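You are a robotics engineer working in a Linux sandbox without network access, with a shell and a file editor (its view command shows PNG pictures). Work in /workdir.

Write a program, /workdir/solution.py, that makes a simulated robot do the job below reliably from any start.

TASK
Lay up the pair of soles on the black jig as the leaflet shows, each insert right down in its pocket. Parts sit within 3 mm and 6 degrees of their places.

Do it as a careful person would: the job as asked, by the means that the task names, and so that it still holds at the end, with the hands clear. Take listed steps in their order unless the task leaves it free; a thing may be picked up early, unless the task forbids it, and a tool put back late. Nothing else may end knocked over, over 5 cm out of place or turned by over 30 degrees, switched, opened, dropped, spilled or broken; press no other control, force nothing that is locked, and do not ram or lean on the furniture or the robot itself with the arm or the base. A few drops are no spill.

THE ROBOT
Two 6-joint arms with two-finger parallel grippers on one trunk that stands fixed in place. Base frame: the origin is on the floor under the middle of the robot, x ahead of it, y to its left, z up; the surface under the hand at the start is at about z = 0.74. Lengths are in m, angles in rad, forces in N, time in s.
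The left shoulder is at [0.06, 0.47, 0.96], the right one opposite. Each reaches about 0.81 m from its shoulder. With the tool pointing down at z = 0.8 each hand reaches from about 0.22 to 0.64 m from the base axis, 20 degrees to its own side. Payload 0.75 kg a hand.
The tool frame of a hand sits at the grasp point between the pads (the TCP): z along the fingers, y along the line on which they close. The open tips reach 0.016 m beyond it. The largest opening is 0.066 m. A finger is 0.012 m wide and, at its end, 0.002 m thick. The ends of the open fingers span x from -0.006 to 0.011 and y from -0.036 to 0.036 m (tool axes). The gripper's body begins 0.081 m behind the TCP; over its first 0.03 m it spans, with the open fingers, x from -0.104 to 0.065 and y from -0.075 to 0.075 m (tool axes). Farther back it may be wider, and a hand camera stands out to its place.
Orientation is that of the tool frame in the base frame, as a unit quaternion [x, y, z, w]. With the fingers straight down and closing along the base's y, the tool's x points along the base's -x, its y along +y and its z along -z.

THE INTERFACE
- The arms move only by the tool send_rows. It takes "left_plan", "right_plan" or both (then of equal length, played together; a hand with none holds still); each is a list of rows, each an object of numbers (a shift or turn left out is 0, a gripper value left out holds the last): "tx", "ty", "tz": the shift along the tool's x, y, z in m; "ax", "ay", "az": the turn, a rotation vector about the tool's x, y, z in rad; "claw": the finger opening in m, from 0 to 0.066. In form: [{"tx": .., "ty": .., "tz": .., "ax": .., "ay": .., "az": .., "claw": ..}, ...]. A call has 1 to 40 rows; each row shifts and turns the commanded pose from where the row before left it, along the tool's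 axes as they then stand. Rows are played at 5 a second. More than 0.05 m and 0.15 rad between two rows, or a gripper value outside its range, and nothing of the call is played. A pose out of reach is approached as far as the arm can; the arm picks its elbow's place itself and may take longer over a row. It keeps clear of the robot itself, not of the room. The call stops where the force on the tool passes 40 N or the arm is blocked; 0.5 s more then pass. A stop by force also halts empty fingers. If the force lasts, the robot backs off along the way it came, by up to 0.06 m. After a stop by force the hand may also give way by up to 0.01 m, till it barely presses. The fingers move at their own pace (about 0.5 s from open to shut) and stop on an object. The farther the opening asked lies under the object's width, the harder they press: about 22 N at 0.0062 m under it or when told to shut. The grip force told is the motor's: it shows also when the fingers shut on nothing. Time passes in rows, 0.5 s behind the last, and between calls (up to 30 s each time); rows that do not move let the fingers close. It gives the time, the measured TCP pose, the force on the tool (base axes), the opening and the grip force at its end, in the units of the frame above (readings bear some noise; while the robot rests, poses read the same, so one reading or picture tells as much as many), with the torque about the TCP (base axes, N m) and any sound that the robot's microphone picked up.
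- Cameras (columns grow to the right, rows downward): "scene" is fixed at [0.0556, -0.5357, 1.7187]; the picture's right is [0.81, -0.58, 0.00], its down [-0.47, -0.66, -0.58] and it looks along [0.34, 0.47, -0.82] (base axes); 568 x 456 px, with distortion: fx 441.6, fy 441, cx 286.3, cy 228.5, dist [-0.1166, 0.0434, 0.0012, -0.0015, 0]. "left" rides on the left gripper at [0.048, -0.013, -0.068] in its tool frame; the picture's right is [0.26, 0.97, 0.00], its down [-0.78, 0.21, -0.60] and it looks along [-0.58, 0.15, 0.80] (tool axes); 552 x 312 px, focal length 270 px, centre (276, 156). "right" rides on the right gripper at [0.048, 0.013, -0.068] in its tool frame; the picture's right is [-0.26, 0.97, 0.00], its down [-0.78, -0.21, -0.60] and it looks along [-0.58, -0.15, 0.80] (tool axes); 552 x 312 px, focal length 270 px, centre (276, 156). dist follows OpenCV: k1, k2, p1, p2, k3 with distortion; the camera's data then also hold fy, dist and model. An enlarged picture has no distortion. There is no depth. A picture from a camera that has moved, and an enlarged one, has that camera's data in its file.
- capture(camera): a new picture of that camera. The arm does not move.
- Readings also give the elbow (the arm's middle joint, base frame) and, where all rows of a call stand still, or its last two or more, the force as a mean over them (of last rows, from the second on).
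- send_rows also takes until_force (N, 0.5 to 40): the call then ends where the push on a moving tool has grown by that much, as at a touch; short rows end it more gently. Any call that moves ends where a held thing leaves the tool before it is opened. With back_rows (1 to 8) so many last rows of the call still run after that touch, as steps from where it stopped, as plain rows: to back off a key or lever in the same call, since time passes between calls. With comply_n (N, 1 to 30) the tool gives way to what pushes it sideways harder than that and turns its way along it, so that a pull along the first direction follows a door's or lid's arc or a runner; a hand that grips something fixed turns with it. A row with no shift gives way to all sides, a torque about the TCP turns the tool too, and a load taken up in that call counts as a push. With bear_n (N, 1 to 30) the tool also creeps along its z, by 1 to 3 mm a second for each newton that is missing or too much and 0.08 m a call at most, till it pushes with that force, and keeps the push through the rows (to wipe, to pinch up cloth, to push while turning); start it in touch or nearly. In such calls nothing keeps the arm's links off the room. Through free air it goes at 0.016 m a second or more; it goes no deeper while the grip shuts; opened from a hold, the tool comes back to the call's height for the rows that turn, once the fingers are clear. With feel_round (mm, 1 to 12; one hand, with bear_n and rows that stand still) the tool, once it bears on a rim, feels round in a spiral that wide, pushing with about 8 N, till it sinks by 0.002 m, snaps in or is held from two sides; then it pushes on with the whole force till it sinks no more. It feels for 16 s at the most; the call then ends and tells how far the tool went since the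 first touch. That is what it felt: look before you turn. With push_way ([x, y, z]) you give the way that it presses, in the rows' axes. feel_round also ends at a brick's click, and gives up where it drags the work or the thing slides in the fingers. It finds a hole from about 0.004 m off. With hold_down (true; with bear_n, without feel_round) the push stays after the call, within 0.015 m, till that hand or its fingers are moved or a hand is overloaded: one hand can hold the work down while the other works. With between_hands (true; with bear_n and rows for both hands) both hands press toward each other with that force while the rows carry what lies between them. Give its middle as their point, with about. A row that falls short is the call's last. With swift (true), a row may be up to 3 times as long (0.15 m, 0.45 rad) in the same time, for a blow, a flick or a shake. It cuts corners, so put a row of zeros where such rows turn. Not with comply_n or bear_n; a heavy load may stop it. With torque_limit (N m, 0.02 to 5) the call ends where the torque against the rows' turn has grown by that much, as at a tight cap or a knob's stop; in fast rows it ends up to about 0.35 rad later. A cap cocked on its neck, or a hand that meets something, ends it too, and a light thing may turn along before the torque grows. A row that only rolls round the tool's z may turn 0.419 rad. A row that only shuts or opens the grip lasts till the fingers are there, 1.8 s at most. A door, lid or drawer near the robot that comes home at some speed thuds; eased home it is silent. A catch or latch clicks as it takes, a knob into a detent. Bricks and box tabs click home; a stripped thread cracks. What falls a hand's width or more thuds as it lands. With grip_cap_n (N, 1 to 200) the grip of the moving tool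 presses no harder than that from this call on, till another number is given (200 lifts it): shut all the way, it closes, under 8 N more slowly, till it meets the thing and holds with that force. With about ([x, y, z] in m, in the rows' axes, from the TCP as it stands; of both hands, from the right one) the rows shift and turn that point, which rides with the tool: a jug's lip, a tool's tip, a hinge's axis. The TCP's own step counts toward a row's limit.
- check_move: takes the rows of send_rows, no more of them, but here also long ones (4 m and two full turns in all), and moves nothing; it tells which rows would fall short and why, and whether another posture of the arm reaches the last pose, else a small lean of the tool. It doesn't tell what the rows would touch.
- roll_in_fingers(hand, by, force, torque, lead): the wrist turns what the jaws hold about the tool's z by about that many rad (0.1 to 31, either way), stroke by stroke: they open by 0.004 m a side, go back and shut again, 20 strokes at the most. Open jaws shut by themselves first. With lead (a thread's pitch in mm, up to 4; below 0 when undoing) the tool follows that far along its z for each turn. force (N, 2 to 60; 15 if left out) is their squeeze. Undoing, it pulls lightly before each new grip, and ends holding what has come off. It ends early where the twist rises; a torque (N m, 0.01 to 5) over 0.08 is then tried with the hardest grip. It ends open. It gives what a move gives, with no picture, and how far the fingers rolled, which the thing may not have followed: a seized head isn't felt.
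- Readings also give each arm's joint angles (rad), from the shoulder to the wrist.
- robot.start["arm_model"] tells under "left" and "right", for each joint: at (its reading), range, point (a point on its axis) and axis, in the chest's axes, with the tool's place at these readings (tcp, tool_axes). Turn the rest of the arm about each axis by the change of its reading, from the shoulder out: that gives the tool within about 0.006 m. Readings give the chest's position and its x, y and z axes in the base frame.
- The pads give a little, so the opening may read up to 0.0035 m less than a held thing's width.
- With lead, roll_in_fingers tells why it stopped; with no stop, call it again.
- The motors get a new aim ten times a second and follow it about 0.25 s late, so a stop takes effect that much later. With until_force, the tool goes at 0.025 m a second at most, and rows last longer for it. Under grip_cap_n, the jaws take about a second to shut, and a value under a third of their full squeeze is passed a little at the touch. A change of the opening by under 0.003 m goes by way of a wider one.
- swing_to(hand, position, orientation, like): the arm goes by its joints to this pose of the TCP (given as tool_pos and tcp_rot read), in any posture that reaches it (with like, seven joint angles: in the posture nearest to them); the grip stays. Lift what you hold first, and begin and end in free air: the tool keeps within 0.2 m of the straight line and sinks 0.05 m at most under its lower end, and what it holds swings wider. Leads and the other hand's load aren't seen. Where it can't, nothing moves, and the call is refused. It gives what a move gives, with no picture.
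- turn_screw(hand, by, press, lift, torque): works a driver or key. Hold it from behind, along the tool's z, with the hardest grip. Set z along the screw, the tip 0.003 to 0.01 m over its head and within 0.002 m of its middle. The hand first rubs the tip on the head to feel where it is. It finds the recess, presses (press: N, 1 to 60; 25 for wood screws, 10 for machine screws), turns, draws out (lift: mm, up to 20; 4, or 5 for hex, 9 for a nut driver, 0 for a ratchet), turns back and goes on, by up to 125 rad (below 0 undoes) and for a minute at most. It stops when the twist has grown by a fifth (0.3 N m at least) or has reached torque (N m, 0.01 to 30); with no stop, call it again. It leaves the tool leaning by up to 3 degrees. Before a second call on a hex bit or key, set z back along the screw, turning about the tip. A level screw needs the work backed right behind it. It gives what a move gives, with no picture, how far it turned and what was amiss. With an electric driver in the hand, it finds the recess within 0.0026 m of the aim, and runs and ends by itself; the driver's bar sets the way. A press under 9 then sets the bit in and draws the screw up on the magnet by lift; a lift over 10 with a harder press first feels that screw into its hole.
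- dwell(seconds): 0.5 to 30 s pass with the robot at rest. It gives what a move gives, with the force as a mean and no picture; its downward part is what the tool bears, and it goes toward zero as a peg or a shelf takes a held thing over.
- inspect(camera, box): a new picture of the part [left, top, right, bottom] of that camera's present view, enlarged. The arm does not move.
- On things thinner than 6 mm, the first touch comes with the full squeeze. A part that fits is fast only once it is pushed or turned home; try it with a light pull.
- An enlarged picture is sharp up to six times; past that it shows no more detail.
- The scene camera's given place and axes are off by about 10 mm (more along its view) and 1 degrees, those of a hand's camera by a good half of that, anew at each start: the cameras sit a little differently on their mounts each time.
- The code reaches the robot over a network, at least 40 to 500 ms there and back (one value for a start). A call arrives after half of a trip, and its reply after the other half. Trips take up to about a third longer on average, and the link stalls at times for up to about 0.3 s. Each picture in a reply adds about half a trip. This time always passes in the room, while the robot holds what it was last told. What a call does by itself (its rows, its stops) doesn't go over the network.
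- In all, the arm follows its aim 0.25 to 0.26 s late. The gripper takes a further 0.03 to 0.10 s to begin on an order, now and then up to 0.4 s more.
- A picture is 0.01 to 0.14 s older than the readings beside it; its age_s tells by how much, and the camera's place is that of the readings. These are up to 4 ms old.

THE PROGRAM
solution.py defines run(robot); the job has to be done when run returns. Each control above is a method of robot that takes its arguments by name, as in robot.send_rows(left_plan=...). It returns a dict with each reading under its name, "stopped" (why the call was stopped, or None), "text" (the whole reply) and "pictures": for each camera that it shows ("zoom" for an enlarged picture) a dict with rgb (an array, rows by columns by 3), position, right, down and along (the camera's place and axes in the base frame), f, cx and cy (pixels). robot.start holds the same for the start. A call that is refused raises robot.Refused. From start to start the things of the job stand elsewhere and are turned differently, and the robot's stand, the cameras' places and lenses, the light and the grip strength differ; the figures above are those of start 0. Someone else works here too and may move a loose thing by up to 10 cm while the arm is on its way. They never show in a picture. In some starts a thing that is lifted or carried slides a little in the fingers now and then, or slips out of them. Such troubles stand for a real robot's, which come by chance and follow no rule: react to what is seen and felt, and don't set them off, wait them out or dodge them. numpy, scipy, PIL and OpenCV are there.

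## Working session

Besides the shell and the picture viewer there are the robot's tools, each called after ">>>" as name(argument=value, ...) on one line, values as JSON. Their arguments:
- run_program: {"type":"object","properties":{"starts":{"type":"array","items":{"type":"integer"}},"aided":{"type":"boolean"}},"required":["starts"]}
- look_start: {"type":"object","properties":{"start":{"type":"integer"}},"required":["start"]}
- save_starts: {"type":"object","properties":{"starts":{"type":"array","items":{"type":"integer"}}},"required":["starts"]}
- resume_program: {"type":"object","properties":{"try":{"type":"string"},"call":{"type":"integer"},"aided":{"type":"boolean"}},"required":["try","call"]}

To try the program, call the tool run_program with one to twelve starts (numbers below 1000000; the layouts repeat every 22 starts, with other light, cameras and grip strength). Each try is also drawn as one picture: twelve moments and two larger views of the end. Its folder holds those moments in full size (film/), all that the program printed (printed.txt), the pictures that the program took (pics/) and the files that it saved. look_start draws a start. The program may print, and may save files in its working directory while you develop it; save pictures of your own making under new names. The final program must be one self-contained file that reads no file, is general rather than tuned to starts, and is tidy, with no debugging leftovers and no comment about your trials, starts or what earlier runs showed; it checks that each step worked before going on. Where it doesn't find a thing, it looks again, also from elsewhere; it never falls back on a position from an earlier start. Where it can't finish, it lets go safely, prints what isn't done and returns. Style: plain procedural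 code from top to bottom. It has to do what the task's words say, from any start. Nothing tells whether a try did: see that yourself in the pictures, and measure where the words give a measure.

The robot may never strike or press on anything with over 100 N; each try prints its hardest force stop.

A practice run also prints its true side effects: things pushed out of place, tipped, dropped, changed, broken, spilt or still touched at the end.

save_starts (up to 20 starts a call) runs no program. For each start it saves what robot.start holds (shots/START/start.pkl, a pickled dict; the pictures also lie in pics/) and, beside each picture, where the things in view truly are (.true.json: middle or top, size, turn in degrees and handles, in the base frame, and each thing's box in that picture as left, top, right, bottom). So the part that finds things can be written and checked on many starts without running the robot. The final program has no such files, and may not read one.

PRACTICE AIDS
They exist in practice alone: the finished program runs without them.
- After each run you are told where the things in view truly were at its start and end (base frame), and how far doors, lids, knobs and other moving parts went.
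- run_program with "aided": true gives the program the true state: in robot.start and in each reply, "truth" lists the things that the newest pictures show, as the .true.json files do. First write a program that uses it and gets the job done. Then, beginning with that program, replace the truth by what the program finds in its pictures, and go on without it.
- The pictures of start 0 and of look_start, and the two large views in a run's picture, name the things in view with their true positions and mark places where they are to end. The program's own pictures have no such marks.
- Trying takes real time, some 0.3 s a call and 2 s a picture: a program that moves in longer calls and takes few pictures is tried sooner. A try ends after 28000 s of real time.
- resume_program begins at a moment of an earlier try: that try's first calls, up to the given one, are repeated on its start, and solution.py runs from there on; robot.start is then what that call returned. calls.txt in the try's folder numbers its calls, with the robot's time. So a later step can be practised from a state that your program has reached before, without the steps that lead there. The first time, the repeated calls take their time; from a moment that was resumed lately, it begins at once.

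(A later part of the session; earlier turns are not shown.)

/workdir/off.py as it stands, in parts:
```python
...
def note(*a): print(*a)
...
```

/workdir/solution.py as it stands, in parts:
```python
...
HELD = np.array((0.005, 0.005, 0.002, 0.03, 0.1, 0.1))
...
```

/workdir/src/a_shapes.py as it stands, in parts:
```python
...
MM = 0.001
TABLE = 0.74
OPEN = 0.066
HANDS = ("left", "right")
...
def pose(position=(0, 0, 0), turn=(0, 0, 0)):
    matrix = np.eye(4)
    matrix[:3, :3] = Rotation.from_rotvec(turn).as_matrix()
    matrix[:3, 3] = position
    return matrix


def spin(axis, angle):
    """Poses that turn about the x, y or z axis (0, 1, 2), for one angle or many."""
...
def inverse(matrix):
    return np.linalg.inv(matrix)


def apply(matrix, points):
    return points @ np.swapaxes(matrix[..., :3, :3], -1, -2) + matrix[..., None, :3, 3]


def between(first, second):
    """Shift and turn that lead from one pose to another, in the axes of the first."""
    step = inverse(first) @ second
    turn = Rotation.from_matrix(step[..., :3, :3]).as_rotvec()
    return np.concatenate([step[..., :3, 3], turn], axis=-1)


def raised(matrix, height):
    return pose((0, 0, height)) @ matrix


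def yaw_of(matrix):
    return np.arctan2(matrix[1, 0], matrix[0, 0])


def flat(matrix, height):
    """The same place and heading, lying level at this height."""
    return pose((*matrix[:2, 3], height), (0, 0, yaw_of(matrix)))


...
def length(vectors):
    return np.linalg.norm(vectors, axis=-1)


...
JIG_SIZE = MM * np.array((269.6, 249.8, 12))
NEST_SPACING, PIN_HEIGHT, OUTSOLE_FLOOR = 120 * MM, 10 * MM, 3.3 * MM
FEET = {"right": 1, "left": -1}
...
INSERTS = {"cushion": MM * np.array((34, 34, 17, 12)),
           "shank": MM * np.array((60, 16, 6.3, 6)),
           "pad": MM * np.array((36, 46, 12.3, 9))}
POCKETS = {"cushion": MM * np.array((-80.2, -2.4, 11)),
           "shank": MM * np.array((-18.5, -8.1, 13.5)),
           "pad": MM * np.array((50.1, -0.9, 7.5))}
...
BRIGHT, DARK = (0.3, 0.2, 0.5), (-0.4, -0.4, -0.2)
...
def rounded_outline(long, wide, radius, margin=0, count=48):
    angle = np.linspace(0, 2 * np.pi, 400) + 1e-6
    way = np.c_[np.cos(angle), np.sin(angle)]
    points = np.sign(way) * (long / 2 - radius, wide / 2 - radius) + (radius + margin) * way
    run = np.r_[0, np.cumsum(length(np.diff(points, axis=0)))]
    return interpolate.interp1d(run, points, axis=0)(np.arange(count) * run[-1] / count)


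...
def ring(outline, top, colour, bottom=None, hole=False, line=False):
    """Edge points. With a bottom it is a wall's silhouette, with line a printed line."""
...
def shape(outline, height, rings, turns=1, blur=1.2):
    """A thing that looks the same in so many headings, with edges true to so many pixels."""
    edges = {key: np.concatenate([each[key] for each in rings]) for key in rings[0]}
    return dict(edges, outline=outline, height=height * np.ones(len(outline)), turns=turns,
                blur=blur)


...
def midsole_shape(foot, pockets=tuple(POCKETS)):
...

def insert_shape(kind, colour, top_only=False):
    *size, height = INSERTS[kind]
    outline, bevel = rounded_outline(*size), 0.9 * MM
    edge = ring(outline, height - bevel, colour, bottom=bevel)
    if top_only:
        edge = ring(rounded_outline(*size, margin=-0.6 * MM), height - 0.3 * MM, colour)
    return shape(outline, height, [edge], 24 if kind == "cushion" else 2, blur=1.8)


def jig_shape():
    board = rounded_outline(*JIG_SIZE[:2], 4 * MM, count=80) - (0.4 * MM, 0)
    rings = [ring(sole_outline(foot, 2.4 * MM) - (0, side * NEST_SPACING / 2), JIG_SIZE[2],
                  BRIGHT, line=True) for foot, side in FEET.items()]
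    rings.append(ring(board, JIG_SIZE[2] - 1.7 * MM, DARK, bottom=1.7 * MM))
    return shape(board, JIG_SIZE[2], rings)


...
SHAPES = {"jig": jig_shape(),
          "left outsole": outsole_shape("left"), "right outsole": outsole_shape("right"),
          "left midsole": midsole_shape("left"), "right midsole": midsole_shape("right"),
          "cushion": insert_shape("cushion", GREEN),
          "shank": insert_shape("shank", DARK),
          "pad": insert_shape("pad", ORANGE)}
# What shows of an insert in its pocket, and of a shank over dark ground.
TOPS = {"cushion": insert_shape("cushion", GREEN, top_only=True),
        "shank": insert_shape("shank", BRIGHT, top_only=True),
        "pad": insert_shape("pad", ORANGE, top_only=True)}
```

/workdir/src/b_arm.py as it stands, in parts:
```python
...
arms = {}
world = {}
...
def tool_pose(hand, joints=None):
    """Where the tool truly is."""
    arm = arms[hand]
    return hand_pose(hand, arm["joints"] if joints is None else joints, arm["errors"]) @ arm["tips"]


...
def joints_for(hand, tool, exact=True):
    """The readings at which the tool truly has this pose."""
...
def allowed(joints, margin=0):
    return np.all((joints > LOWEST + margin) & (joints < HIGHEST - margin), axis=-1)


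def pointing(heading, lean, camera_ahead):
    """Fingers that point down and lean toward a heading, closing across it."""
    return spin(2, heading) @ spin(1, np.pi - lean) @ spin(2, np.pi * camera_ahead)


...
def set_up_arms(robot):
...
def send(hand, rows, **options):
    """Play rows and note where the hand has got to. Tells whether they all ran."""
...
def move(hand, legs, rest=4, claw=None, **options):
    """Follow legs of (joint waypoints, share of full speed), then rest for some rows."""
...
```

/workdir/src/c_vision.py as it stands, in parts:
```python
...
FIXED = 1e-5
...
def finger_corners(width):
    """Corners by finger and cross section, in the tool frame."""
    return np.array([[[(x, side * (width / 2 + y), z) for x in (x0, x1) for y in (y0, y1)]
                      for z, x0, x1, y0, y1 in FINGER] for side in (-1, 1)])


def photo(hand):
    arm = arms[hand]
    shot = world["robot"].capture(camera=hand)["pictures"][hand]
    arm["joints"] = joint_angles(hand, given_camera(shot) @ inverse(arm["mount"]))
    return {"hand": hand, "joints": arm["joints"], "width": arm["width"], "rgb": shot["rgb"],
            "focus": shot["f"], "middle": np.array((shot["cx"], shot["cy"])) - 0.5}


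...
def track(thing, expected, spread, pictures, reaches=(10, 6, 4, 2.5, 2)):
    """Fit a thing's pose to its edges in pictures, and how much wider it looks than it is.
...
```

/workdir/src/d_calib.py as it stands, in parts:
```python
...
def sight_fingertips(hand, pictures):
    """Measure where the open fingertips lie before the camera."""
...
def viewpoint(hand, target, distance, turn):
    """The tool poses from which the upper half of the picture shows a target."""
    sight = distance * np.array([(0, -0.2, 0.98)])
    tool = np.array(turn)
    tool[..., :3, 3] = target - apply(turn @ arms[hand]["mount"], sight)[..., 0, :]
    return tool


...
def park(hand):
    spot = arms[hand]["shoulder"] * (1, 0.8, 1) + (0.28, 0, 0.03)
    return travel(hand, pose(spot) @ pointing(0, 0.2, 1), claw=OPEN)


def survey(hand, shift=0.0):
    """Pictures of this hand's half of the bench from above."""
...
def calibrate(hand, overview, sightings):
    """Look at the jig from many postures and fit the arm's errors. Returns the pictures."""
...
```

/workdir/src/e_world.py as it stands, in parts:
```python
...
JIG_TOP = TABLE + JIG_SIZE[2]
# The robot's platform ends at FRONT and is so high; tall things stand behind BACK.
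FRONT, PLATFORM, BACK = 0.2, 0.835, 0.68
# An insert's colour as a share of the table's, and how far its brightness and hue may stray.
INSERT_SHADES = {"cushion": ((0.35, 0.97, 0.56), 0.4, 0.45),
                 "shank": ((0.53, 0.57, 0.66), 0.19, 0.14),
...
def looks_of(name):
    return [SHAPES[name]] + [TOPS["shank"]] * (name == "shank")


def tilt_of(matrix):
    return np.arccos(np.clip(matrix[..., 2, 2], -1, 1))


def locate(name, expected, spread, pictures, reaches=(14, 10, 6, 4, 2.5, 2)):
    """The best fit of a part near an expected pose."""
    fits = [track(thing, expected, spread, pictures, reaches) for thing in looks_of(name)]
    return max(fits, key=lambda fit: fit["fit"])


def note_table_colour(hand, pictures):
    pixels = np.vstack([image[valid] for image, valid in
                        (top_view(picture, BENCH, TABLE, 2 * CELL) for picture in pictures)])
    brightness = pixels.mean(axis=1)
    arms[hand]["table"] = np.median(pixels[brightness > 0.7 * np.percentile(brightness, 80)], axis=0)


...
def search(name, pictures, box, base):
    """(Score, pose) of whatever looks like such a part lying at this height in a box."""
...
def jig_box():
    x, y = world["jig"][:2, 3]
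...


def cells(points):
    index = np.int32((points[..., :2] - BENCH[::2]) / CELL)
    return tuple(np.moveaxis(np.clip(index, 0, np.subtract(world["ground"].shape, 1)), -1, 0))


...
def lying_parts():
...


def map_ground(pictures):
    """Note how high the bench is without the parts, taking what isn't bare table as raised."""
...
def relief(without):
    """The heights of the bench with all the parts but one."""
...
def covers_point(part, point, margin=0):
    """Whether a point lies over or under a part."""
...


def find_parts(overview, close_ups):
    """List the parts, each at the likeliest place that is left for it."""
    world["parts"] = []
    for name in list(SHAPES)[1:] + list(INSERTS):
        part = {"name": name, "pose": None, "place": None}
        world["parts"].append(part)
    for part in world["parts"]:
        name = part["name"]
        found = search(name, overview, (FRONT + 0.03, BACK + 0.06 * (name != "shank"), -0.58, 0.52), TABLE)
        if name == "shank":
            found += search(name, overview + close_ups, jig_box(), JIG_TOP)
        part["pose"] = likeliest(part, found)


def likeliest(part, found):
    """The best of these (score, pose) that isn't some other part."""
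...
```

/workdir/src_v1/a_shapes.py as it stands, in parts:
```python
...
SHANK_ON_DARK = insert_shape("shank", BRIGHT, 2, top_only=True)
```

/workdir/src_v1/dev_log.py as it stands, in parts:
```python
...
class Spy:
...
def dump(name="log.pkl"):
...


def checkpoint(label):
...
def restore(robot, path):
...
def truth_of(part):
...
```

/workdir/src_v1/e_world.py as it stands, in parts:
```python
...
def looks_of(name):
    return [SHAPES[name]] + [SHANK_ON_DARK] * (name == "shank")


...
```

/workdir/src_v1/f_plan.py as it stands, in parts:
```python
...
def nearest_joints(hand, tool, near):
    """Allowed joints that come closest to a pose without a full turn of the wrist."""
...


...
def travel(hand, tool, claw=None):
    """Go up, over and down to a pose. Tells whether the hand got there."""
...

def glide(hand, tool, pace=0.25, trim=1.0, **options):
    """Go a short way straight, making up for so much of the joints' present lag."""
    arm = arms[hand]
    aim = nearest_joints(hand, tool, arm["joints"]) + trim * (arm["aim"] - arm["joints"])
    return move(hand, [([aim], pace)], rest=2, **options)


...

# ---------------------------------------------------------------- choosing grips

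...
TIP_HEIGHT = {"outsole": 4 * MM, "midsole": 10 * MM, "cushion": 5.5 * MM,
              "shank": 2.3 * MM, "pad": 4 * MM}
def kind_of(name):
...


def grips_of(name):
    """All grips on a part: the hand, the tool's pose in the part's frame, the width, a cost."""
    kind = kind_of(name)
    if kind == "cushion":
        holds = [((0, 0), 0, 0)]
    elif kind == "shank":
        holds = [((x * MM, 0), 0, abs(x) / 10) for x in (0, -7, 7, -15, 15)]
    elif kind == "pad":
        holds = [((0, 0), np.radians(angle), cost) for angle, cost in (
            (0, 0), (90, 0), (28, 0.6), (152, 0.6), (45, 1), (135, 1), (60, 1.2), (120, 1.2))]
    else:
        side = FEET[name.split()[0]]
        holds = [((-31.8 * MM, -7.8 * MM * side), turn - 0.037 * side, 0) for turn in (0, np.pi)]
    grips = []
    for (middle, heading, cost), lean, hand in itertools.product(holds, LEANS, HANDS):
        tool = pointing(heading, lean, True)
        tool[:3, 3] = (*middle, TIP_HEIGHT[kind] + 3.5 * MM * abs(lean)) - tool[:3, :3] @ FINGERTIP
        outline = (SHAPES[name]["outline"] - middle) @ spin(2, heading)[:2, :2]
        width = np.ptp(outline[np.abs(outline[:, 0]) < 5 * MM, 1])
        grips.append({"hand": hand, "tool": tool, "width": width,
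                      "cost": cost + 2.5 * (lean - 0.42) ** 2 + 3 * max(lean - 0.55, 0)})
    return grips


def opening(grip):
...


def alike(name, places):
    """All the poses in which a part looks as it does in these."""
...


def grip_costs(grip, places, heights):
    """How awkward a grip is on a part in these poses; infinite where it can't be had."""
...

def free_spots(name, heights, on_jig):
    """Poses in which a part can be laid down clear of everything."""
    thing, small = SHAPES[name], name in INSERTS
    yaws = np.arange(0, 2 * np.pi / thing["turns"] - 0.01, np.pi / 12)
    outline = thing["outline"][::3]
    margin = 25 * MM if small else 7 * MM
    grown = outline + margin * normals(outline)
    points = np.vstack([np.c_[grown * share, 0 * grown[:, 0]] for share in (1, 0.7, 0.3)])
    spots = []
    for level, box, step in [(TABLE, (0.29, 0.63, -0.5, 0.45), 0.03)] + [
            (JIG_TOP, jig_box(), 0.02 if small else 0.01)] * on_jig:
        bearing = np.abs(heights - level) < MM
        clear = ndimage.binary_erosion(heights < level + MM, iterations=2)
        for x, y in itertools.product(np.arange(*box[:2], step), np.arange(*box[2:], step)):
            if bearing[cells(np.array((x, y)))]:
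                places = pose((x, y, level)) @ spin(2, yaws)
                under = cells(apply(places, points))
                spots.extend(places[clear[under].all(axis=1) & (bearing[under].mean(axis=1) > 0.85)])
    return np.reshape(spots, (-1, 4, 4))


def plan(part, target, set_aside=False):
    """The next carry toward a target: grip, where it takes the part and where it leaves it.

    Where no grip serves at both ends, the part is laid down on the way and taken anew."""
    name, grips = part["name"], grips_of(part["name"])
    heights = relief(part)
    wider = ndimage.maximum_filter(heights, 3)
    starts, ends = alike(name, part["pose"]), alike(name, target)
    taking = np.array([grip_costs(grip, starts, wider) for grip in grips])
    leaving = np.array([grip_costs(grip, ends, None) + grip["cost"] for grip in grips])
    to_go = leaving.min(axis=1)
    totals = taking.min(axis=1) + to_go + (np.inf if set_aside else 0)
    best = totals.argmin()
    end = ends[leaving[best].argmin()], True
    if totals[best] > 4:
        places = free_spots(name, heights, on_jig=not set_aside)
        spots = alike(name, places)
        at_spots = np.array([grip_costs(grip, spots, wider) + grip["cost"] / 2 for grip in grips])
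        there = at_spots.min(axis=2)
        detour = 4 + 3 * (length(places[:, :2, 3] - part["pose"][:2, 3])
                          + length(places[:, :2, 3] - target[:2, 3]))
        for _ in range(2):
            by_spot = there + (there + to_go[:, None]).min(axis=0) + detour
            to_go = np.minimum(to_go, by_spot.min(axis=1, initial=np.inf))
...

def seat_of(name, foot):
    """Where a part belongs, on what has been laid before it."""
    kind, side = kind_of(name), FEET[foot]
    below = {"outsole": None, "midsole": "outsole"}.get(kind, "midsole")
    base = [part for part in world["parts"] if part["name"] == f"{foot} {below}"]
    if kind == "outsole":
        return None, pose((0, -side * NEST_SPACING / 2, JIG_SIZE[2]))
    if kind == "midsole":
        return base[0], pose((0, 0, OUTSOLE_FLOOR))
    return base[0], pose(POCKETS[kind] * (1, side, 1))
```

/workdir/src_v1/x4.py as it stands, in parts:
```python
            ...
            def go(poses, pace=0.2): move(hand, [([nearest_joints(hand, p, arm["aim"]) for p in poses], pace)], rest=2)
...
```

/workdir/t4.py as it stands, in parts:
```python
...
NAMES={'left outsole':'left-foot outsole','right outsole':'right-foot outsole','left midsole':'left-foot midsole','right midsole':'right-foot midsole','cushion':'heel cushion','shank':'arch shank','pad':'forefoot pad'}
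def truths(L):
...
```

```bash
cd /workdir && python - <<'E'
def sub(f,a,b,n=1):
    t=open('src/'+f).read(); assert a in t,(f,a); open('src/'+f,'w').write(t.replace(a,b,n))
t=open('src/a_shapes.py').read()
a=t.index('def insert_shape');b=t.index('def jig_shape')
t=t[:a]+'''def insert_shape(kind, colour, bevel=False):
    """An insert by the outer edge of the bevel round its top, or by the inner one."""
    *size, height = INSERTS[kind]
    margin, below = (-1 * MM, 0) if bevel else (-0.2 * MM, 1 * MM)
    edge = ring(rounded_outline(*size, margin=margin), height - below, colour)
    return shape(rounded_outline(*size), height, [edge], 24 if kind == "cushion" else 2, blur=1.8)


'''+t[b:]
a=t.index('# What shows of an insert')
t=t[:a]+'SHANK_ON_DARK = insert_shape("shank", BRIGHT, bevel=True)\n\n\n'
open('src/a_shapes.py','w').write(t)
sub('e_world.py','[TOPS["shank"]] * (name == "shank")','[SHANK_ON_DARK] * (name == "shank")')

t=open('src/f_plan.py').read()
a=t.index('def glide');b=t.index('# ---------------------------------------------------------------- choosing grips')
t=t[:a]+'''def glide(hand, shift, turn=(0, 0, 0), pace=0.2, **options):
    """Shift and turn the tool's aim a little, in the bench's axes."""
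    aim = tool_pose(hand, arms[hand]["aim"])
    aim = pose(aim[:3, 3] + shift, turn) @ pose(-aim[:3, 3]) @ aim
    return move(hand, [([nearest_joints(hand, aim, arms[hand]["aim"])], pace)], rest=2, **options)


def way_to(hand, tool):
    return tool[:3, 3] - tool_pose(hand)[:3, 3]


def on_slope(hand, tool, height):
    """A pose on a slanting way down to another, along which every joint turns one way only.

    Friction then holds the joints back by the same amount all along."""
    joints = joints_for(hand, tool)
    out, side, up = spin(2, joints[0])[:3, :3].T
    rolls = [joints_for(hand, pose(5 * MM * way) @ tool)[3] - joints[3] for way in (up, side)]
    slant = 0.18 * out + np.copysign(0.3, np.prod(rolls)) * side
    return pose(height * up + max(height - 5.5 * MM, 0) * slant) @ tool


def poise(hand, tool, **options):
    """Go to the upper part of the slope down to a pose."""
    first, second = (nearest_joints(hand, on_slope(hand, tool, height), arms[hand]["aim"])
                     for height in (0.04, 0.026))
    return move(hand, [([first], 0.4), ([second], 0.2)], rest=2, **options)


def home_in(hand, tool):
    """Come down the slope to just over a pose, making up for the lag on the way."""
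    turn = Rotation.from_matrix(tool[:3, :3] @ tool_pose(hand)[:3, :3].T).as_rotvec()
    return all(glide(hand, way_to(hand, on_slope(hand, tool, height)), turn * first)
               for height, first in ((0.014, 1), (0.007, 0), (0.002, 0)))


def rise(hand, height, **options):
    """Lift the hand; the shoulder goes first, since friction holds it back the longest."""
    ahead = np.array((0, -0.012, 0, 0, 0, 0))
    path = [nearest_joints(hand, raised(tool_pose(hand), up), arms[hand]["joints"]) + ahead
            for up in (4 * MM, height / 2, height)]
    return move(hand, [(path[:1], 0.2), (path[1:], 0.4)], rest=2, **options)


'''+t[b:]
t=t.replace('''        grips.append({"hand": hand, "tool": tool, "width": width,''','''        grips.append({"hand": hand, "tool": tool, "width": width, "hold": (hand, middle, heading),''')
t=t.replace('''    taking = np.array([grip_costs(grip, starts, wider) for grip in grips])
''','''    taking = np.array([grip_costs(grip, starts, wider) for grip in grips])
    for failed, start in part["failed"]:
        same = [(grip["hold"] == failed["hold"]) * (1 + np.allclose(grip["tool"], failed["tool"]))
                for grip in grips]
        taking += np.outer(same, length(between(start, starts)[:, 3:]) < 0.5)
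''')
a=t.index('def seat_of')
t=t[:a]
open('src/f_plan.py','w').write(t)

t=open('src/e_world.py').read()
a=t.index('def find_parts')
t=t[:a]+'''def likeliest(part, pictures, box):
    """The best place for a part that these pictures show, other parts and false finds apart."""
    name, ranked = part["name"], [(0.3, None)]
    found = [each for each in search(name, pictures, box, TABLE) if not on_jig(each[1])]
    found += [each for each in search(name, pictures, jig_box(), JIG_TOP) if on_jig(each[1])]
    for score, place in found:
        point = place[:3, 3]
        for other in lying_parts():
            if other is not part and other["name"] == name and covers_point(other, point, 4 * MM):
                score = 0
            elif other["name"].endswith("sole") and other is not part and covers_point(other, point):
                score -= 0.2
        score -= 0.4 * sum(length(point[:2] - ghost[:2]) < 0.012 for ghost in part["ghosts"])
        ranked.append((score, place))
    score, place = max(ranked, key=lambda each: each[0])
    note("likeliest", name, sorted([round(float(r[0]), 2) for r in ranked])[::-1][:4], place is not None and place[:3, 3])
    return place


'''
t=t.replace('''def cells(points):''','''def on_jig(place, margin=0):
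    return np.all(np.abs(between(world["jig"], place)[:2]) < JIG_SIZE[:2] / 2 + margin)


def cells(points):''')
t=t.replace('''FRONT, PLATFORM, BACK = 0.2, 0.835, 0.68
''','''FRONT, PLATFORM, BACK = 0.2, 0.835, 0.68
WORK_AREA = (0.23, 0.74, -0.58, 0.52)
''')
open('src/e_world.py','w').write(t)
E
sed -i 's/def free_spots(name, heights, on_jig)/def free_spots(name, heights, jig_too)/; s/\] \* on_jig:/] * jig_too:/; s/on_jig=not set_aside/jig_too=not set_aside/' src/f_plan.py
cat > src/g_handle.py <<'E'
# ---------------------------------------------------------------- looking at parts

def leeway(name, shift, height, tilt, turn):
    """How far a part's pose may be from the expected one. Only so much of it can be seen."""
    if name not in INSERTS:
        return np.array((shift, shift, height, tilt / 2, tilt, turn, FIXED))
    return np.array((shift, shift, height, FIXED, tilt if name == "shank" else FIXED,
                     FIXED if name == "cushion" else turn, 0.5 * MM))


def look_at(name, expected, pictures):
    """Where a part lies, seen from close by, or None."""
    fit = locate(name, expected, leeway(name, 0.02, 0.008, 0.15, 0.3), pictures,
                 (20, 14, 10, 6, 4, 2.5, 2))
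    note("  look", name, len(pictures), f"fit {fit['fit']:.2f} seen {fit['seen']:.2f} wider {fit['wider']*1000:.2f}", between(expected, fit["pose"]) * 1000, f"z {fit['pose'][2,3]:.4f}")
    return fit["pose"] if fit["fit"] > 0.6 and fit["seen"] > 0.25 * len(pictures) else None


def use(hand):
    """Get the other hand out of the way."""
    if world.get("busy", hand) != hand:
        park(world["busy"])
    world["busy"] = hand


def views_of(point, hand, distance, spread):
    """Pictures of a place from either side of it."""
    use(hand)
    pictures, way = [], point[:2] - arms[hand]["shoulder"][:2]
    turns = np.array([pointing(np.arctan2(way[1], way[0]) + turn, lean, True)
                      for turn in (0, -0.3, 0.3) for lean in (0.45, 0.55, 0.3, 0.7, 0.1)])
    for side in (-spread, spread):
        tools = pose((*(side * way[::-1] * (-1, 1) / length(way)), 0)) @ viewpoint(
            hand, point, distance, turns)
        tools = tools[allowed(joints_for(hand, tools), 0.05)]
        if len(tools) and travel(hand, tools[0], OPEN):
            pictures.append(photo(hand))
    return pictures


def nearer_hand(point):
    return HANDS[int(point[1] < 0)]


def find(part):
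    """Look for a part round where it was last, and then all over the bench."""
    world["tag"] = "find"
    if part["last seen"] is not None:
        x, y = np.clip(part["last seen"][:2], (0.3, -0.5), (0.64, 0.45))
        pictures = views_of(np.array((x, y, TABLE)), nearer_hand((x, y)), 0.3, 0.05)
        if pictures:
            box = max(x - 0.16, WORK_AREA[0]), x + 0.16, y - 0.2, y + 0.2
            part["pose"] = likeliest(part, pictures, box)
    for shift in (0.03, -0.03):
        if part["pose"] is None:
            pictures = []
            for hand in HANDS:
                use(hand)
                pictures += survey(hand, shift)
            part["pose"] = likeliest(part, pictures, WORK_AREA)
    return part["pose"] is not None


def lose(part, point):
    part.update({"pose": None, "last seen": point, "failed": []})


# ---------------------------------------------------------------- taking and laying parts

# How far over its seat a part's underside first meets the pins or the rim of its recess.
ENTRY = {"outsole": 10 * MM, "midsole": 13 * MM, "cushion": 11.2 * MM,
         "shank": 6.4 * MM, "pad": 8.6 * MM}
# How high the pins' foot or the rim lies over the seat where the fingers come down.
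LEDGE = {"outsole": 0, "midsole": 10.6 * MM, "cushion": 10.6 * MM,
         "shank": 5.2 * MM, "pad": 7.9 * MM}
SETTLED = np.array((0.001, 0.001, 0.0002, 0.001, 0.001, 0.002, FIXED))
DOWN = np.array((0, 0, -1))


def aside(hand, tool, distance, height):
    """A pose higher up and shifted across the fingers, toward the hand's shoulder."""
    across = tool[:2, 1] / length(tool[:2, 1])
    side = np.sign(across @ (arms[hand]["shoulder"] - tool[:3, 3])[:2])
    return pose((*(distance * side * across), height)) @ tool


def tips_height(tool, width):
    return apply(tool, finger_corners(width)[:, 0])[..., 2].min()


def holds(hand):
    return abs(arms[hand]["width"] - arms[hand]["load"]["width"] + 1.5 * MM) < 5 * MM


def held_pose(hand, joints=None):
    return tool_pose(hand, joints) @ inverse(arms[hand]["load"]["grip"])


def let_go(hand, height=0.03):
    """Open the fingers a little and draw the hand up."""
    send(hand, [{"claw": float(opening(arms[hand]["load"]))}, {"tx": 0.0}])
    arms[hand]["load"] = None
    rise(hand, height)


def dropped(part, hand):
    """Whether the part has left the fingers; it is then lost."""
    if holds(hand):
        return False
    note("  DROPPED", arms[hand]["width"])
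    lose(part, held_pose(hand)[:3, 3])
    let_go(hand)
    return True


def take(part, grip, place):
    """Look at a part, grip it and lift it. Tells whether the hand holds it."""
    name, hand, arm = part["name"], grip["hand"], arms[grip["hand"]]
    use(hand)
    part["failed"].append((grip, place))
    if not travel(hand, aside(hand, place @ grip["tool"], 0.04, 0.085), OPEN):
        return False
    world["tag"] = "take far"
    pictures = [photo(hand)]
    seen = look_at(name, place, pictures)
    if seen is not None:
        entry = SHAPES[name]["height"].mean() - TIP_HEIGHT[kind_of(name)] + 1 * MM
        poise(hand, raised(pose((*(seen - place)[:2, 3], 0)) @ place @ grip["tool"], entry))
        world["tag"] = "take near"
        pictures.append(photo(hand))
        seen = look_at(name, seen, pictures)
    if seen is None:
        part["ghosts"].append(place[:3, 3])
        lose(part, place[:3, 3])
        return False
    part["pose"] = seen = flat(seen, seen[2, 3]) if tilt_of(seen) < 0.06 else seen
    moved = between(place, seen)
    if length(moved[:3]) > 0.012 or length(moved[3:]) > 0.15:
        note("  moved", moved * 1000)
        part["failed"].pop()
        return False

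    tool = seen @ grip["tool"]
    tips = apply(tool, finger_corners(opening(grip))[:, 0]).reshape(-1, 3)
    tool = raised(tool, np.clip(np.max(relief(part)[cells(tips)] - tips[:, 2]), 0, entry - 2 * MM))
    send(hand, [{"claw": float(opening(grip))}])
    if home_in(hand, raised(tool, entry)):
        for _ in range(3):
            if way_to(hand, tool)[2] < -0.8 * MM:
                glide(hand, DOWN * -way_to(hand, tool)[2])
    miss = way_to(hand, tool)
    if length(miss[:2]) > 3.5 * MM or miss[2] < -2 * MM:
        note("  blocked", miss * 1000)
        rise(hand, 0.04)
        return False
    send(hand, [{"claw": 0.0}, {"tx": 0.0}])
    arm["load"] = {"name": name, "grip": inverse(seen) @ tool_pose(hand), "width": grip["width"]}
    note("  gripped", -miss * 1000, -way_to(hand, tool) * 1000, f"width {arm['width']*1000:.1f} of {grip['width']*1000:.1f}")
    if holds(hand):
        rise(hand, 0.03)
    if not holds(hand):
        note("  NOT HELD", arm["width"])
        let_go(hand)
        return False
    part["failed"] = []
    return True


def weigh_grip(hand):
    """Take a picture and measure in it how the part sits in the fingers."""
    picture, load = photo(hand), arms[hand]["load"]
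    expected = held_pose(hand)
    fit = locate(load["name"], expected, leeway(load["name"], 0.005, 0.001, 0.06, 0.1), [picture],
                 (20, 14, 10, 6, 4, 2.5, 2))
    note("  held", f"fit {fit['fit']:.2f} seen {fit['seen']:.2f} wider {fit['wider']*1000:.2f}", between(expected, fit["pose"]) * 1000)
    if fit["fit"] > 0.5:
        load["grip"] = inverse(fit["pose"]) @ tool_pose(hand)
    return dict(picture, covers=[(SHAPES[load["name"]], held_pose(hand))])


def lay_down(part, hand, spot):
    """Carry the part to a free spot and leave it there. Tells whether it got there."""
    load = arms[hand]["load"]
    travel(hand, raised(spot, 0.045) @ load["grip"])
    if dropped(part, hand):
        return False
    world["tag"] = "lay"
    weigh_grip(hand)
    if poise(hand, raised(spot, 2 * MM) @ load["grip"]):
        home_in(hand, raised(spot, 2 * MM) @ load["grip"])
    for _ in range(2):
        height = held_pose(hand)[2, 3] - spot[2, 3]
        if height > 1 * MM and holds(hand):
            glide(hand, DOWN * (min(height, 6 * MM) + 1 * MM))
    if dropped(part, hand):
        return False
    note("  laid", between(spot, held_pose(hand)) * 1000)
    part["pose"] = flat(held_pose(hand), spot[2, 3])
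    let_go(hand)
    return True


def base_of(name, foot):
    """What a part is laid on, and the part's pose on that."""
    kind, side = kind_of(name), FEET[foot]
    if kind == "outsole":
        jig = {"name": "jig", "pose": world["jig"]}
        return jig, pose((0, -side * NEST_SPACING / 2, JIG_SIZE[2]))
    if kind == "midsole":
        return world["laid"]["outsole", foot], pose((0, 0, OUTSOLE_FLOOR))
    return world["laid"]["midsole", foot], pose(POCKETS[kind] * (1, side, 1))


def seat_of(name, foot, pictures=()):
    """Where a part belongs. Pictures of what lies under it make that more exact."""
    base, offset = base_of(name, foot)
    if pictures:
        thing = SHAPES[base["name"]]
        if name in INSERTS:
            thing = midsole_shape(foot, [kind for kind in POCKETS if (kind, foot) not in world["laid"]])
        fit = track(thing, base["pose"], SETTLED, pictures, (8, 5, 3, 2))
        note("  seat", f"fit {fit['fit']:.2f} seen {fit['seen']:.2f}", between(base["pose"] @ offset, fit["pose"] @ offset) * 1000)
        if fit["fit"] > 0.6:
            base["pose"] = fit["pose"]
    return base["pose"] @ offset


def nearest_alike(name, place, near):
    """Of the poses in which a part looks as it does in this one, the nearest to another."""
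    if name == "cushion":
        return place @ spin(2, yaw_of(inverse(place) @ near))
    options = alike(name, place)
    return options[length(between(near, options)[:, 3:]).argmin()]


def insert(part, hand, foot, seat):
    """Carry the part over its seat, line it up by sight, lower it in and let go."""
    name, kind, load = part["name"], kind_of(part["name"]), arms[hand]["load"]
    world["tag"] = "insert"
    travel(hand, aside(hand, seat @ load["grip"], 0.04 if name in INSERTS else 0.08, 0.07))
    pictures = []
    for attempt in range(4):
        while len(pictures) < attempt + 2:
            if pictures:
                poise(hand, raised(seat, ENTRY[kind]) @ load["grip"])
            if dropped(part, hand):
                return False
            pictures.append(weigh_grip(hand))
            seat = nearest_alike(name, seat_of(name, foot, pictures), seat)
        home_in(hand, raised(seat, ENTRY[kind]) @ load["grip"])
        miss = way_to(hand, seat @ load["grip"])
        note("  over", between(seat, held_pose(hand)) * 1000)
        if length(miss[:2]) > (1 + 0.4 * attempt) * MM:
            continue
        depth = max(LEDGE[kind] - tips_height(load["grip"], arms[hand]["width"]), 0)
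        for push in range(3):
            glide(hand, miss * (push > 0, push > 0, 0) + DOWN * (1 * MM if push else 1.5 * MM - miss[2] - depth), pace=0.1)
            miss = way_to(hand, seat @ load["grip"])
            note("  in", between(seat, held_pose(hand)) * 1000, f"depth {depth*1000:.1f}")
            if -miss[2] < depth + 1 * MM:
                break
        if -miss[2] < depth + 2 * MM or attempt == 3:
            break
        rise(hand, 0.02)
    else:
        glide(hand, way_to(hand, raised(seat, ENTRY[kind] - 2 * MM) @ load["grip"]))
    if dropped(part, hand):
        return False
    part["pose"] = seat
    let_go(hand)
    return True


def press(part, hand):
    """Push an insert down with the shut fingertips. Tells how high they came to rest over it."""
    top = raised(part["pose"], INSERTS[part["name"]][3])
    tool = tool_pose(hand)
    tips = apply(tool, finger_corners(0)[:, 0]).reshape(-1, 3)
    tool = pose(top[:3, 3] - tips[tips[:, 2] < tips[:, 2].min() + 1.5 * MM].mean(axis=0)) @ tool
    poise(hand, tool, claw=0)
    glide(hand, way_to(hand, raised(tool, 0.008)))
    glide(hand, way_to(hand, raised(tool, -0.006)), pace=0.1)
    miss = way_to(hand, tool)
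    note("  pressed", -miss * 1000)
    rise(hand, 0.03)
    return -miss[2]


def check(part, hand, foot):
    """Look whether a part sits in its place."""
    name, world["tag"] = part["name"], "check"
    tool, pictures = tool_pose(hand), []
    for side in (0.03, -0.03):
        goal = aside(hand, tool, side, 0.02 if name in INSERTS else 0.08)
        move(hand, [([nearest_joints(hand, goal, arms[hand]["aim"])], 0.6)], rest=2, claw=OPEN)
        pictures.append(photo(hand))
    seat = seat_of(name, foot, pictures if name in INSERTS else ())
    seen = look_at(name, part["pose"], pictures)
    if seen is None:
        lose(part, seat[:3, 3])
        return False
    part["pose"] = seen
    outline = np.c_[SHAPES[name]["outline"], SHAPES[name]["height"]]
    off = apply(seen, outline) - apply(nearest_alike(name, seat, seen), outline)
    note("  CHECK", name, foot, f"side {length(off[:, :2]).max()*1000:.1f} up {off[:, 2].min()*1000:.1f} {off[:, 2].max()*1000:.1f}", truth_of(part))
    return length(off[:, :2]).max() < 3 * MM and off[:, 2].max() < 2.5 * MM


E
cat > src/h_run.py <<'E'
# ---------------------------------------------------------------- the job

def get_ready():
    """Calibrate the arms and find the parts. Tells whether the jig was found."""
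    overview, close_ups, sightings = [], [], []
    for hand in HANDS:
        park(hand)
    for hand in HANDS:
        use(hand)
        for shift in (0, 0.03, -0.03):
            world["tag"] = "survey"
            pictures = survey(hand, shift)
            world["tag"] = "jig"
            jig_pictures = calibrate(hand, pictures, sightings)
            if len(jig_pictures) > 5:
                break
        else:
            return False
        sight_fingertips(hand, pictures)
        note_table_colour(hand, pictures)
        overview, close_ups = overview + pictures, close_ups + jig_pictures
    world["parts"] = [{"name": name, "pose": None, "last seen": None, "failed": [], "ghosts": []}
                      for name in list(SHAPES)[1:] + list(INSERTS)]
    for part in world["parts"]:
        part["pose"] = likeliest(part, overview + close_ups * (part["name"] == "shank"), WORK_AREA)
    map_ground(overview)
    return True


def carry(part, foot, set_aside=False):
    """Bring a part into its place on one foot, or only off the jig. Tells whether it is there."""
    for _ in range(12):
        if part["pose"] is None and not find(part):
            return False
        if set_aside and not on_jig(part["pose"], 0.01):
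            return True
        target = raised(world["jig"], 0.03) if set_aside else seat_of(part["name"], foot)
        step = plan(part, target, set_aside)
        if step is None:
            part["ghosts"].append(part["pose"][:3, 3])
            lose(part, part["pose"][:3, 3])
            continue
        grip, start, end, last = step
        hand = grip["hand"]
        if not take(part, grip, start):
            continue
        if not last:
            lay_down(part, hand, end)
        elif insert(part, hand, foot, end):
            if part["name"] in INSERTS:
                press(part, hand)
            if check(part, hand, foot):
                return True
    return False


def lay_up():
    """Clear the jig and lay the parts in the leaflet's order, as far as that works."""
    for part in lying_parts():
        if on_jig(part["pose"], 0.01) and not carry(part, None, set_aside=True):
            return
    for kind, (foot, side) in itertools.product(TIP_HEIGHT, FEET.items()):
        if (kind, foot) in world["laid"]: continue
        checkpoint(foot + " " + kind)
        free = [part for part in world["parts"] if part["name"] in (kind, f"{foot} {kind}")
                and not any(part is other for other in world["laid"].values())]
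        part = min(free, key=lambda each: 1 if each["pose"] is None else side * each["pose"][1, 3])
        if not carry(part, foot):
            return
        world["laid"][kind, foot] = part


def run(robot):
    robot = Spy(robot)
    try:
        if RESUME:
            restore(robot, RESUME)
        else:
            set_up_arms(robot)
            world["laid"] = {}
            if not get_ready(): return
            checkpoint("ready")
        lay_up()
        for hand in HANDS:
            park(hand)
        for kind, foot in itertools.product(TIP_HEIGHT, FEET):
            if (kind, foot) not in world["laid"]:
                print(f"Not done: the {foot} {kind} is not in its place.")
    finally:
        dump()
E
echo 'RESUME = None' > src/x5.py; ./mk.sh x5.py
cat > t15.py <<'E'
from off import *
from t4 import truths,NAMES
import time
for s in map(int,sys.argv[1:]):
    L=load(f'009_start{s}');P=[p for p in L if p['tag']=='survey'];T=truths(L);t0=time.time()
    for h in HANDS: note_table_colour(h,[p for p in P if p['hand']==h])
    world["parts"] = [{"name": name, "pose": None, "last seen": None, "failed": [], "ghosts": []} for name in list(SHAPES)[1:] + list(INSERTS)]
    for part in world["parts"]:
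        part["pose"] = likeliest(part, L if part["name"] == "shank" else P, WORK_AREA)
        d=min(np.linalg.norm(part['pose'][:2,3]-u['centre'][:2]) for u in T if u['name']==NAMES[part['name']]) if part['pose'] is not None else 9
        if d>.02: print('   WRONG',d)
    print(s,time.time()-t0)
E
python t15.py 0 1 2 3 5 8 9 10 | grep -B1 -E "WRONG|shank|^[0-9]"| grep -E "WRONG|shank|^[0-9]"
```

```text
1521 ../solution.py
likeliest shank [0.8, 0.73, 0.46, 0.44] [ 0.4906 -0.068   0.752 ]
likeliest shank [0.73, 0.46, 0.44, 0.39] [0.276 0.128 0.74 ]
0 40.8842236995697
likeliest shank [0.85, 0.65, 0.45, 0.44] [ 0.314 -0.19   0.74 ]
likeliest shank [0.65, 0.45, 0.44, 0.41] [ 0.4522 -0.088   0.752 ]
1 29.848469495773315
likeliest shank [0.87, 0.75, 0.61, 0.44] [ 0.348 -0.244  0.74 ]
likeliest shank [0.75, 0.61, 0.44, 0.39] [0.5704 0.073  0.752 ]
2 29.98326802253723
likeliest shank [0.82, 0.52, 0.46, 0.44] [ 0.5524 -0.0679  0.752 ]
likeliest shank [0.52, 0.46, 0.44, 0.44] [ 0.346 -0.264  0.74 ]
3 31.109169006347656
likeliest shank [0.78, 0.64, 0.45, 0.44] [ 0.266 -0.024  0.74 ]
likeliest shank [0.64, 0.45, 0.44, 0.34] [ 0.4718 -0.123   0.752 ]
5 30.18039608001709
likeliest shank [0.65, 0.63, 0.49, 0.44] [0.5427 0.009  0.752 ]
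likeliest shank [0.63, 0.49, 0.44, 0.37] [0.316 0.134 0.74 ]
8 30.848718404769897
likeliest shank [0.73, 0.64, 0.42, 0.34] [ 0.4844 -0.0476  0.752 ]
likeliest shank [0.64, 0.42, 0.34, 0.34] [ 0.326 -0.098  0.74 ]
9 32.39846205711365
likeliest shank [0.57, 0.51, 0.49, 0.44] [0.4449 0.0427 0.752 ]
likeliest shank [0.51, 0.49, 0.44, 0.31] [ 0.318 -0.104  0.74 ]
10 31.7967267036438
```

>>> run_program(starts=[0,1,3], aided=true)

```text
start 0: the program ran to its end; ended at 816 s after 469 calls; force stops 0; side effects: none; picture: runs/017_start0/film.png
truly, at the start (base frame, m): left-foot outsole middle [0.561, 0.161, 0.749], turned -1.0 degrees; left-foot midsole middle [0.531, -0.276, 0.752], turned -165.0 degrees; heel cushion middle [0.321, 0.274, 0.746], turned -67.0 degrees; arch shank middle [0.49, -0.068, 0.755], turned 89.0 degrees; forefoot pad middle [0.372, -0.249, 0.744], turned -166.0 degrees; right-foot outsole middle [0.518, 0.391, 0.749], turned -86.0 degrees; right-foot midsole middle [0.571, -0.419, 0.752], turned 7.0 degrees; heel cushion middle [0.359, 0.118, 0.746], turned 68.0 degrees; arch shank middle [0.272, 0.129, 0.743], turned 101.0 degrees; forefoot pad middle [0.282, -0.259, 0.744], turned -33.0 degrees; shank rest middle [0.298, 0.01, 0.745], turned -90.0 degrees
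truly, at the end (base frame, m): left-foot outsole middle [0.481, 0.012, 0.761], turned 0.0 degrees; left-foot midsole middle [0.481, 0.012, 0.768], turned 0.0 degrees; heel cushion middle [0.401, 0.013, 0.773], turned -129.0 degrees; arch shank middle [0.467, -0.116, 0.775], turned 0.0 degrees; forefoot pad middle [0.531, 0.012, 0.768], turned 1.0 degrees; right-foot outsole middle [0.482, -0.11, 0.761], turned 0.0 degrees; right-foot midsole middle [0.482, -0.109, 0.768], turned 0.0 degrees; heel cushion middle [0.403, -0.11, 0.773], turned 23.0 degrees; arch shank middle [0.463, 0.019, 0.773], turned 0.0 degrees; forefoot pad middle [0.533, -0.109, 0.768], turned 180.0 degrees; shank rest middle [0.298, -0.11, 0.745], turned -90.0 degrees; shank rest middle [0.298, 0.01, 0.745], turned -90.0 degrees

start 1: the program ran to its end; ended at 1523 s after 689 calls; force stops 1, the hardest at 40 N; side effects: su mid l is still touched; su shank r is still touched; picture: runs/017_start1/film.png
truly, at the start (base frame, m): left-foot outsole middle [0.55, 0.171, 0.749], turned 3.0 degrees; left-foot midsole middle [0.534, -0.284, 0.752], turned -171.0 degrees; heel cushion middle [0.377, 0.202, 0.746], turned 44.0 degrees; arch shank middle [0.454, -0.094, 0.755], turned 48.0 degrees; forefoot pad middle [0.317, -0.27, 0.744], turned -128.0 degrees; right-foot outsole middle [0.467, 0.391, 0.749], turned 162.0 degrees; right-foot midsole middle [0.556, -0.455, 0.752], turned 5.0 degrees; heel cushion middle [0.299, 0.184, 0.746], turned 137.0 degrees; arch shank middle [0.312, -0.195, 0.743], turned 81.0 degrees; forefoot pad middle [0.343, -0.435, 0.744], turned 43.0 degrees; shank rest middle [0.298, 0.01, 0.745], turned -90.0 degrees; shank rest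 middle [0.298, -0.11, 0.745], turned -90.0 degrees
truly, at the end (base frame, m): left-foot outsole middle [0.482, 0.01, 0.761], turned 0.0 degrees; left-foot midsole middle [0.364, 0.364, 0.963], turned -1.0 degrees; heel cushion middle [0.287, 0.366, 0.981], turned 22.0 degrees; arch shank middle [0.461, -0.119, 0.773], turned 0.0 degrees; forefoot pad middle [0.317, -0.27, 0.744], turned -128.0 degrees; right-foot outsole middle [0.48, -0.111, 0.761], turned 0.0 degrees; right-foot midsole middle [0.48, -0.112, 0.768], turned 0.0 degrees; heel cushion middle [0.4, -0.114, 0.773], turned -21.0 degrees; arch shank middle [0.349, 0.371, 0.975], turned 178.0 degrees; forefoot pad middle [0.343, -0.435, 0.744], turned 43.0 degrees; shank rest middle [0.298, -0.11, 0.745], turned -90.0 degrees; shank rest middle [0.298, 0.01, 0.745], turned -90.0 degrees
Not done: the left shank is not in its place.
Not done: the right pad is not in its place.
Not done: the left pad is not in its place.

start 3: the program ran to its end; ended at 1112 s after 593 calls; force stops 0; side effects: none; picture: runs/017_start3/film.png
truly, at the start (base frame, m): left-foot outsole middle [0.552, 0.177, 0.749], turned 2.0 degrees; left-foot midsole middle [0.512, -0.269, 0.752], turned 167.0 degrees; heel cushion middle [0.338, 0.151, 0.746], turned 73.0 degrees; arch shank middle [0.547, -0.057, 0.755], turned 154.0 degrees; forefoot pad middle [0.351, -0.287, 0.744], turned -16.0 degrees; right-foot outsole middle [0.481, 0.395, 0.749], turned 176.0 degrees; right-foot midsole middle [0.637, -0.4, 0.752], turned -177.0 degrees; heel cushion middle [0.421, 0.301, 0.746], turned -29.0 degrees; arch shank middle [0.344, -0.252, 0.749], turned -39.0 degrees; forefoot pad middle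 [0.364, -0.371, 0.744], turned 172.0 degrees; shank rest middle [0.348, 0.01, 0.745], turned -90.0 degrees; shank rest middle [0.348, -0.11, 0.745], turned -90.0 degrees
truly, at the end (base frame, m): left-foot outsole middle [0.552, 0.177, 0.749], turned 2.0 degrees; left-foot midsole middle [0.512, -0.269, 0.752], turned 167.0 degrees; arch shank middle [0.554, -0.071, 0.755], turned 152.0 degrees; forefoot pad middle [0.351, -0.287, 0.744], turned -16.0 degrees; right-foot outsole middle [0.533, -0.11, 0.765], turned 0.0 degrees; right-foot midsole middle [0.637, -0.4, 0.752], turned -177.0 degrees; heel cushion middle [0.421, 0.301, 0.746], turned -29.0 degrees; arch shank middle [0.344, -0.252, 0.749], turned -39.0 degrees; forefoot pad middle [0.364, -0.371, 0.744], turned 172.0 degrees; shank rest middle [0.348, -0.11, 0.745], turned -90.0 degrees; shank rest middle [0.348, 0.01, 0.745], turned -90.0 degrees
Not done: the right outsole is not in its place.
Not done: the left outsole is not in its place.
Not done: the right midsole is not in its place.
Not done: the left midsole is not in its place.
Not done: the right cushion is not in its place.
Not done: the left cushion is not in its place.
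Not done: the right shank is not in its place.
Not done: the left shank is not in its place.
Not done: the right pad is not in its place.
Not done: the left pad is not in its place.
```

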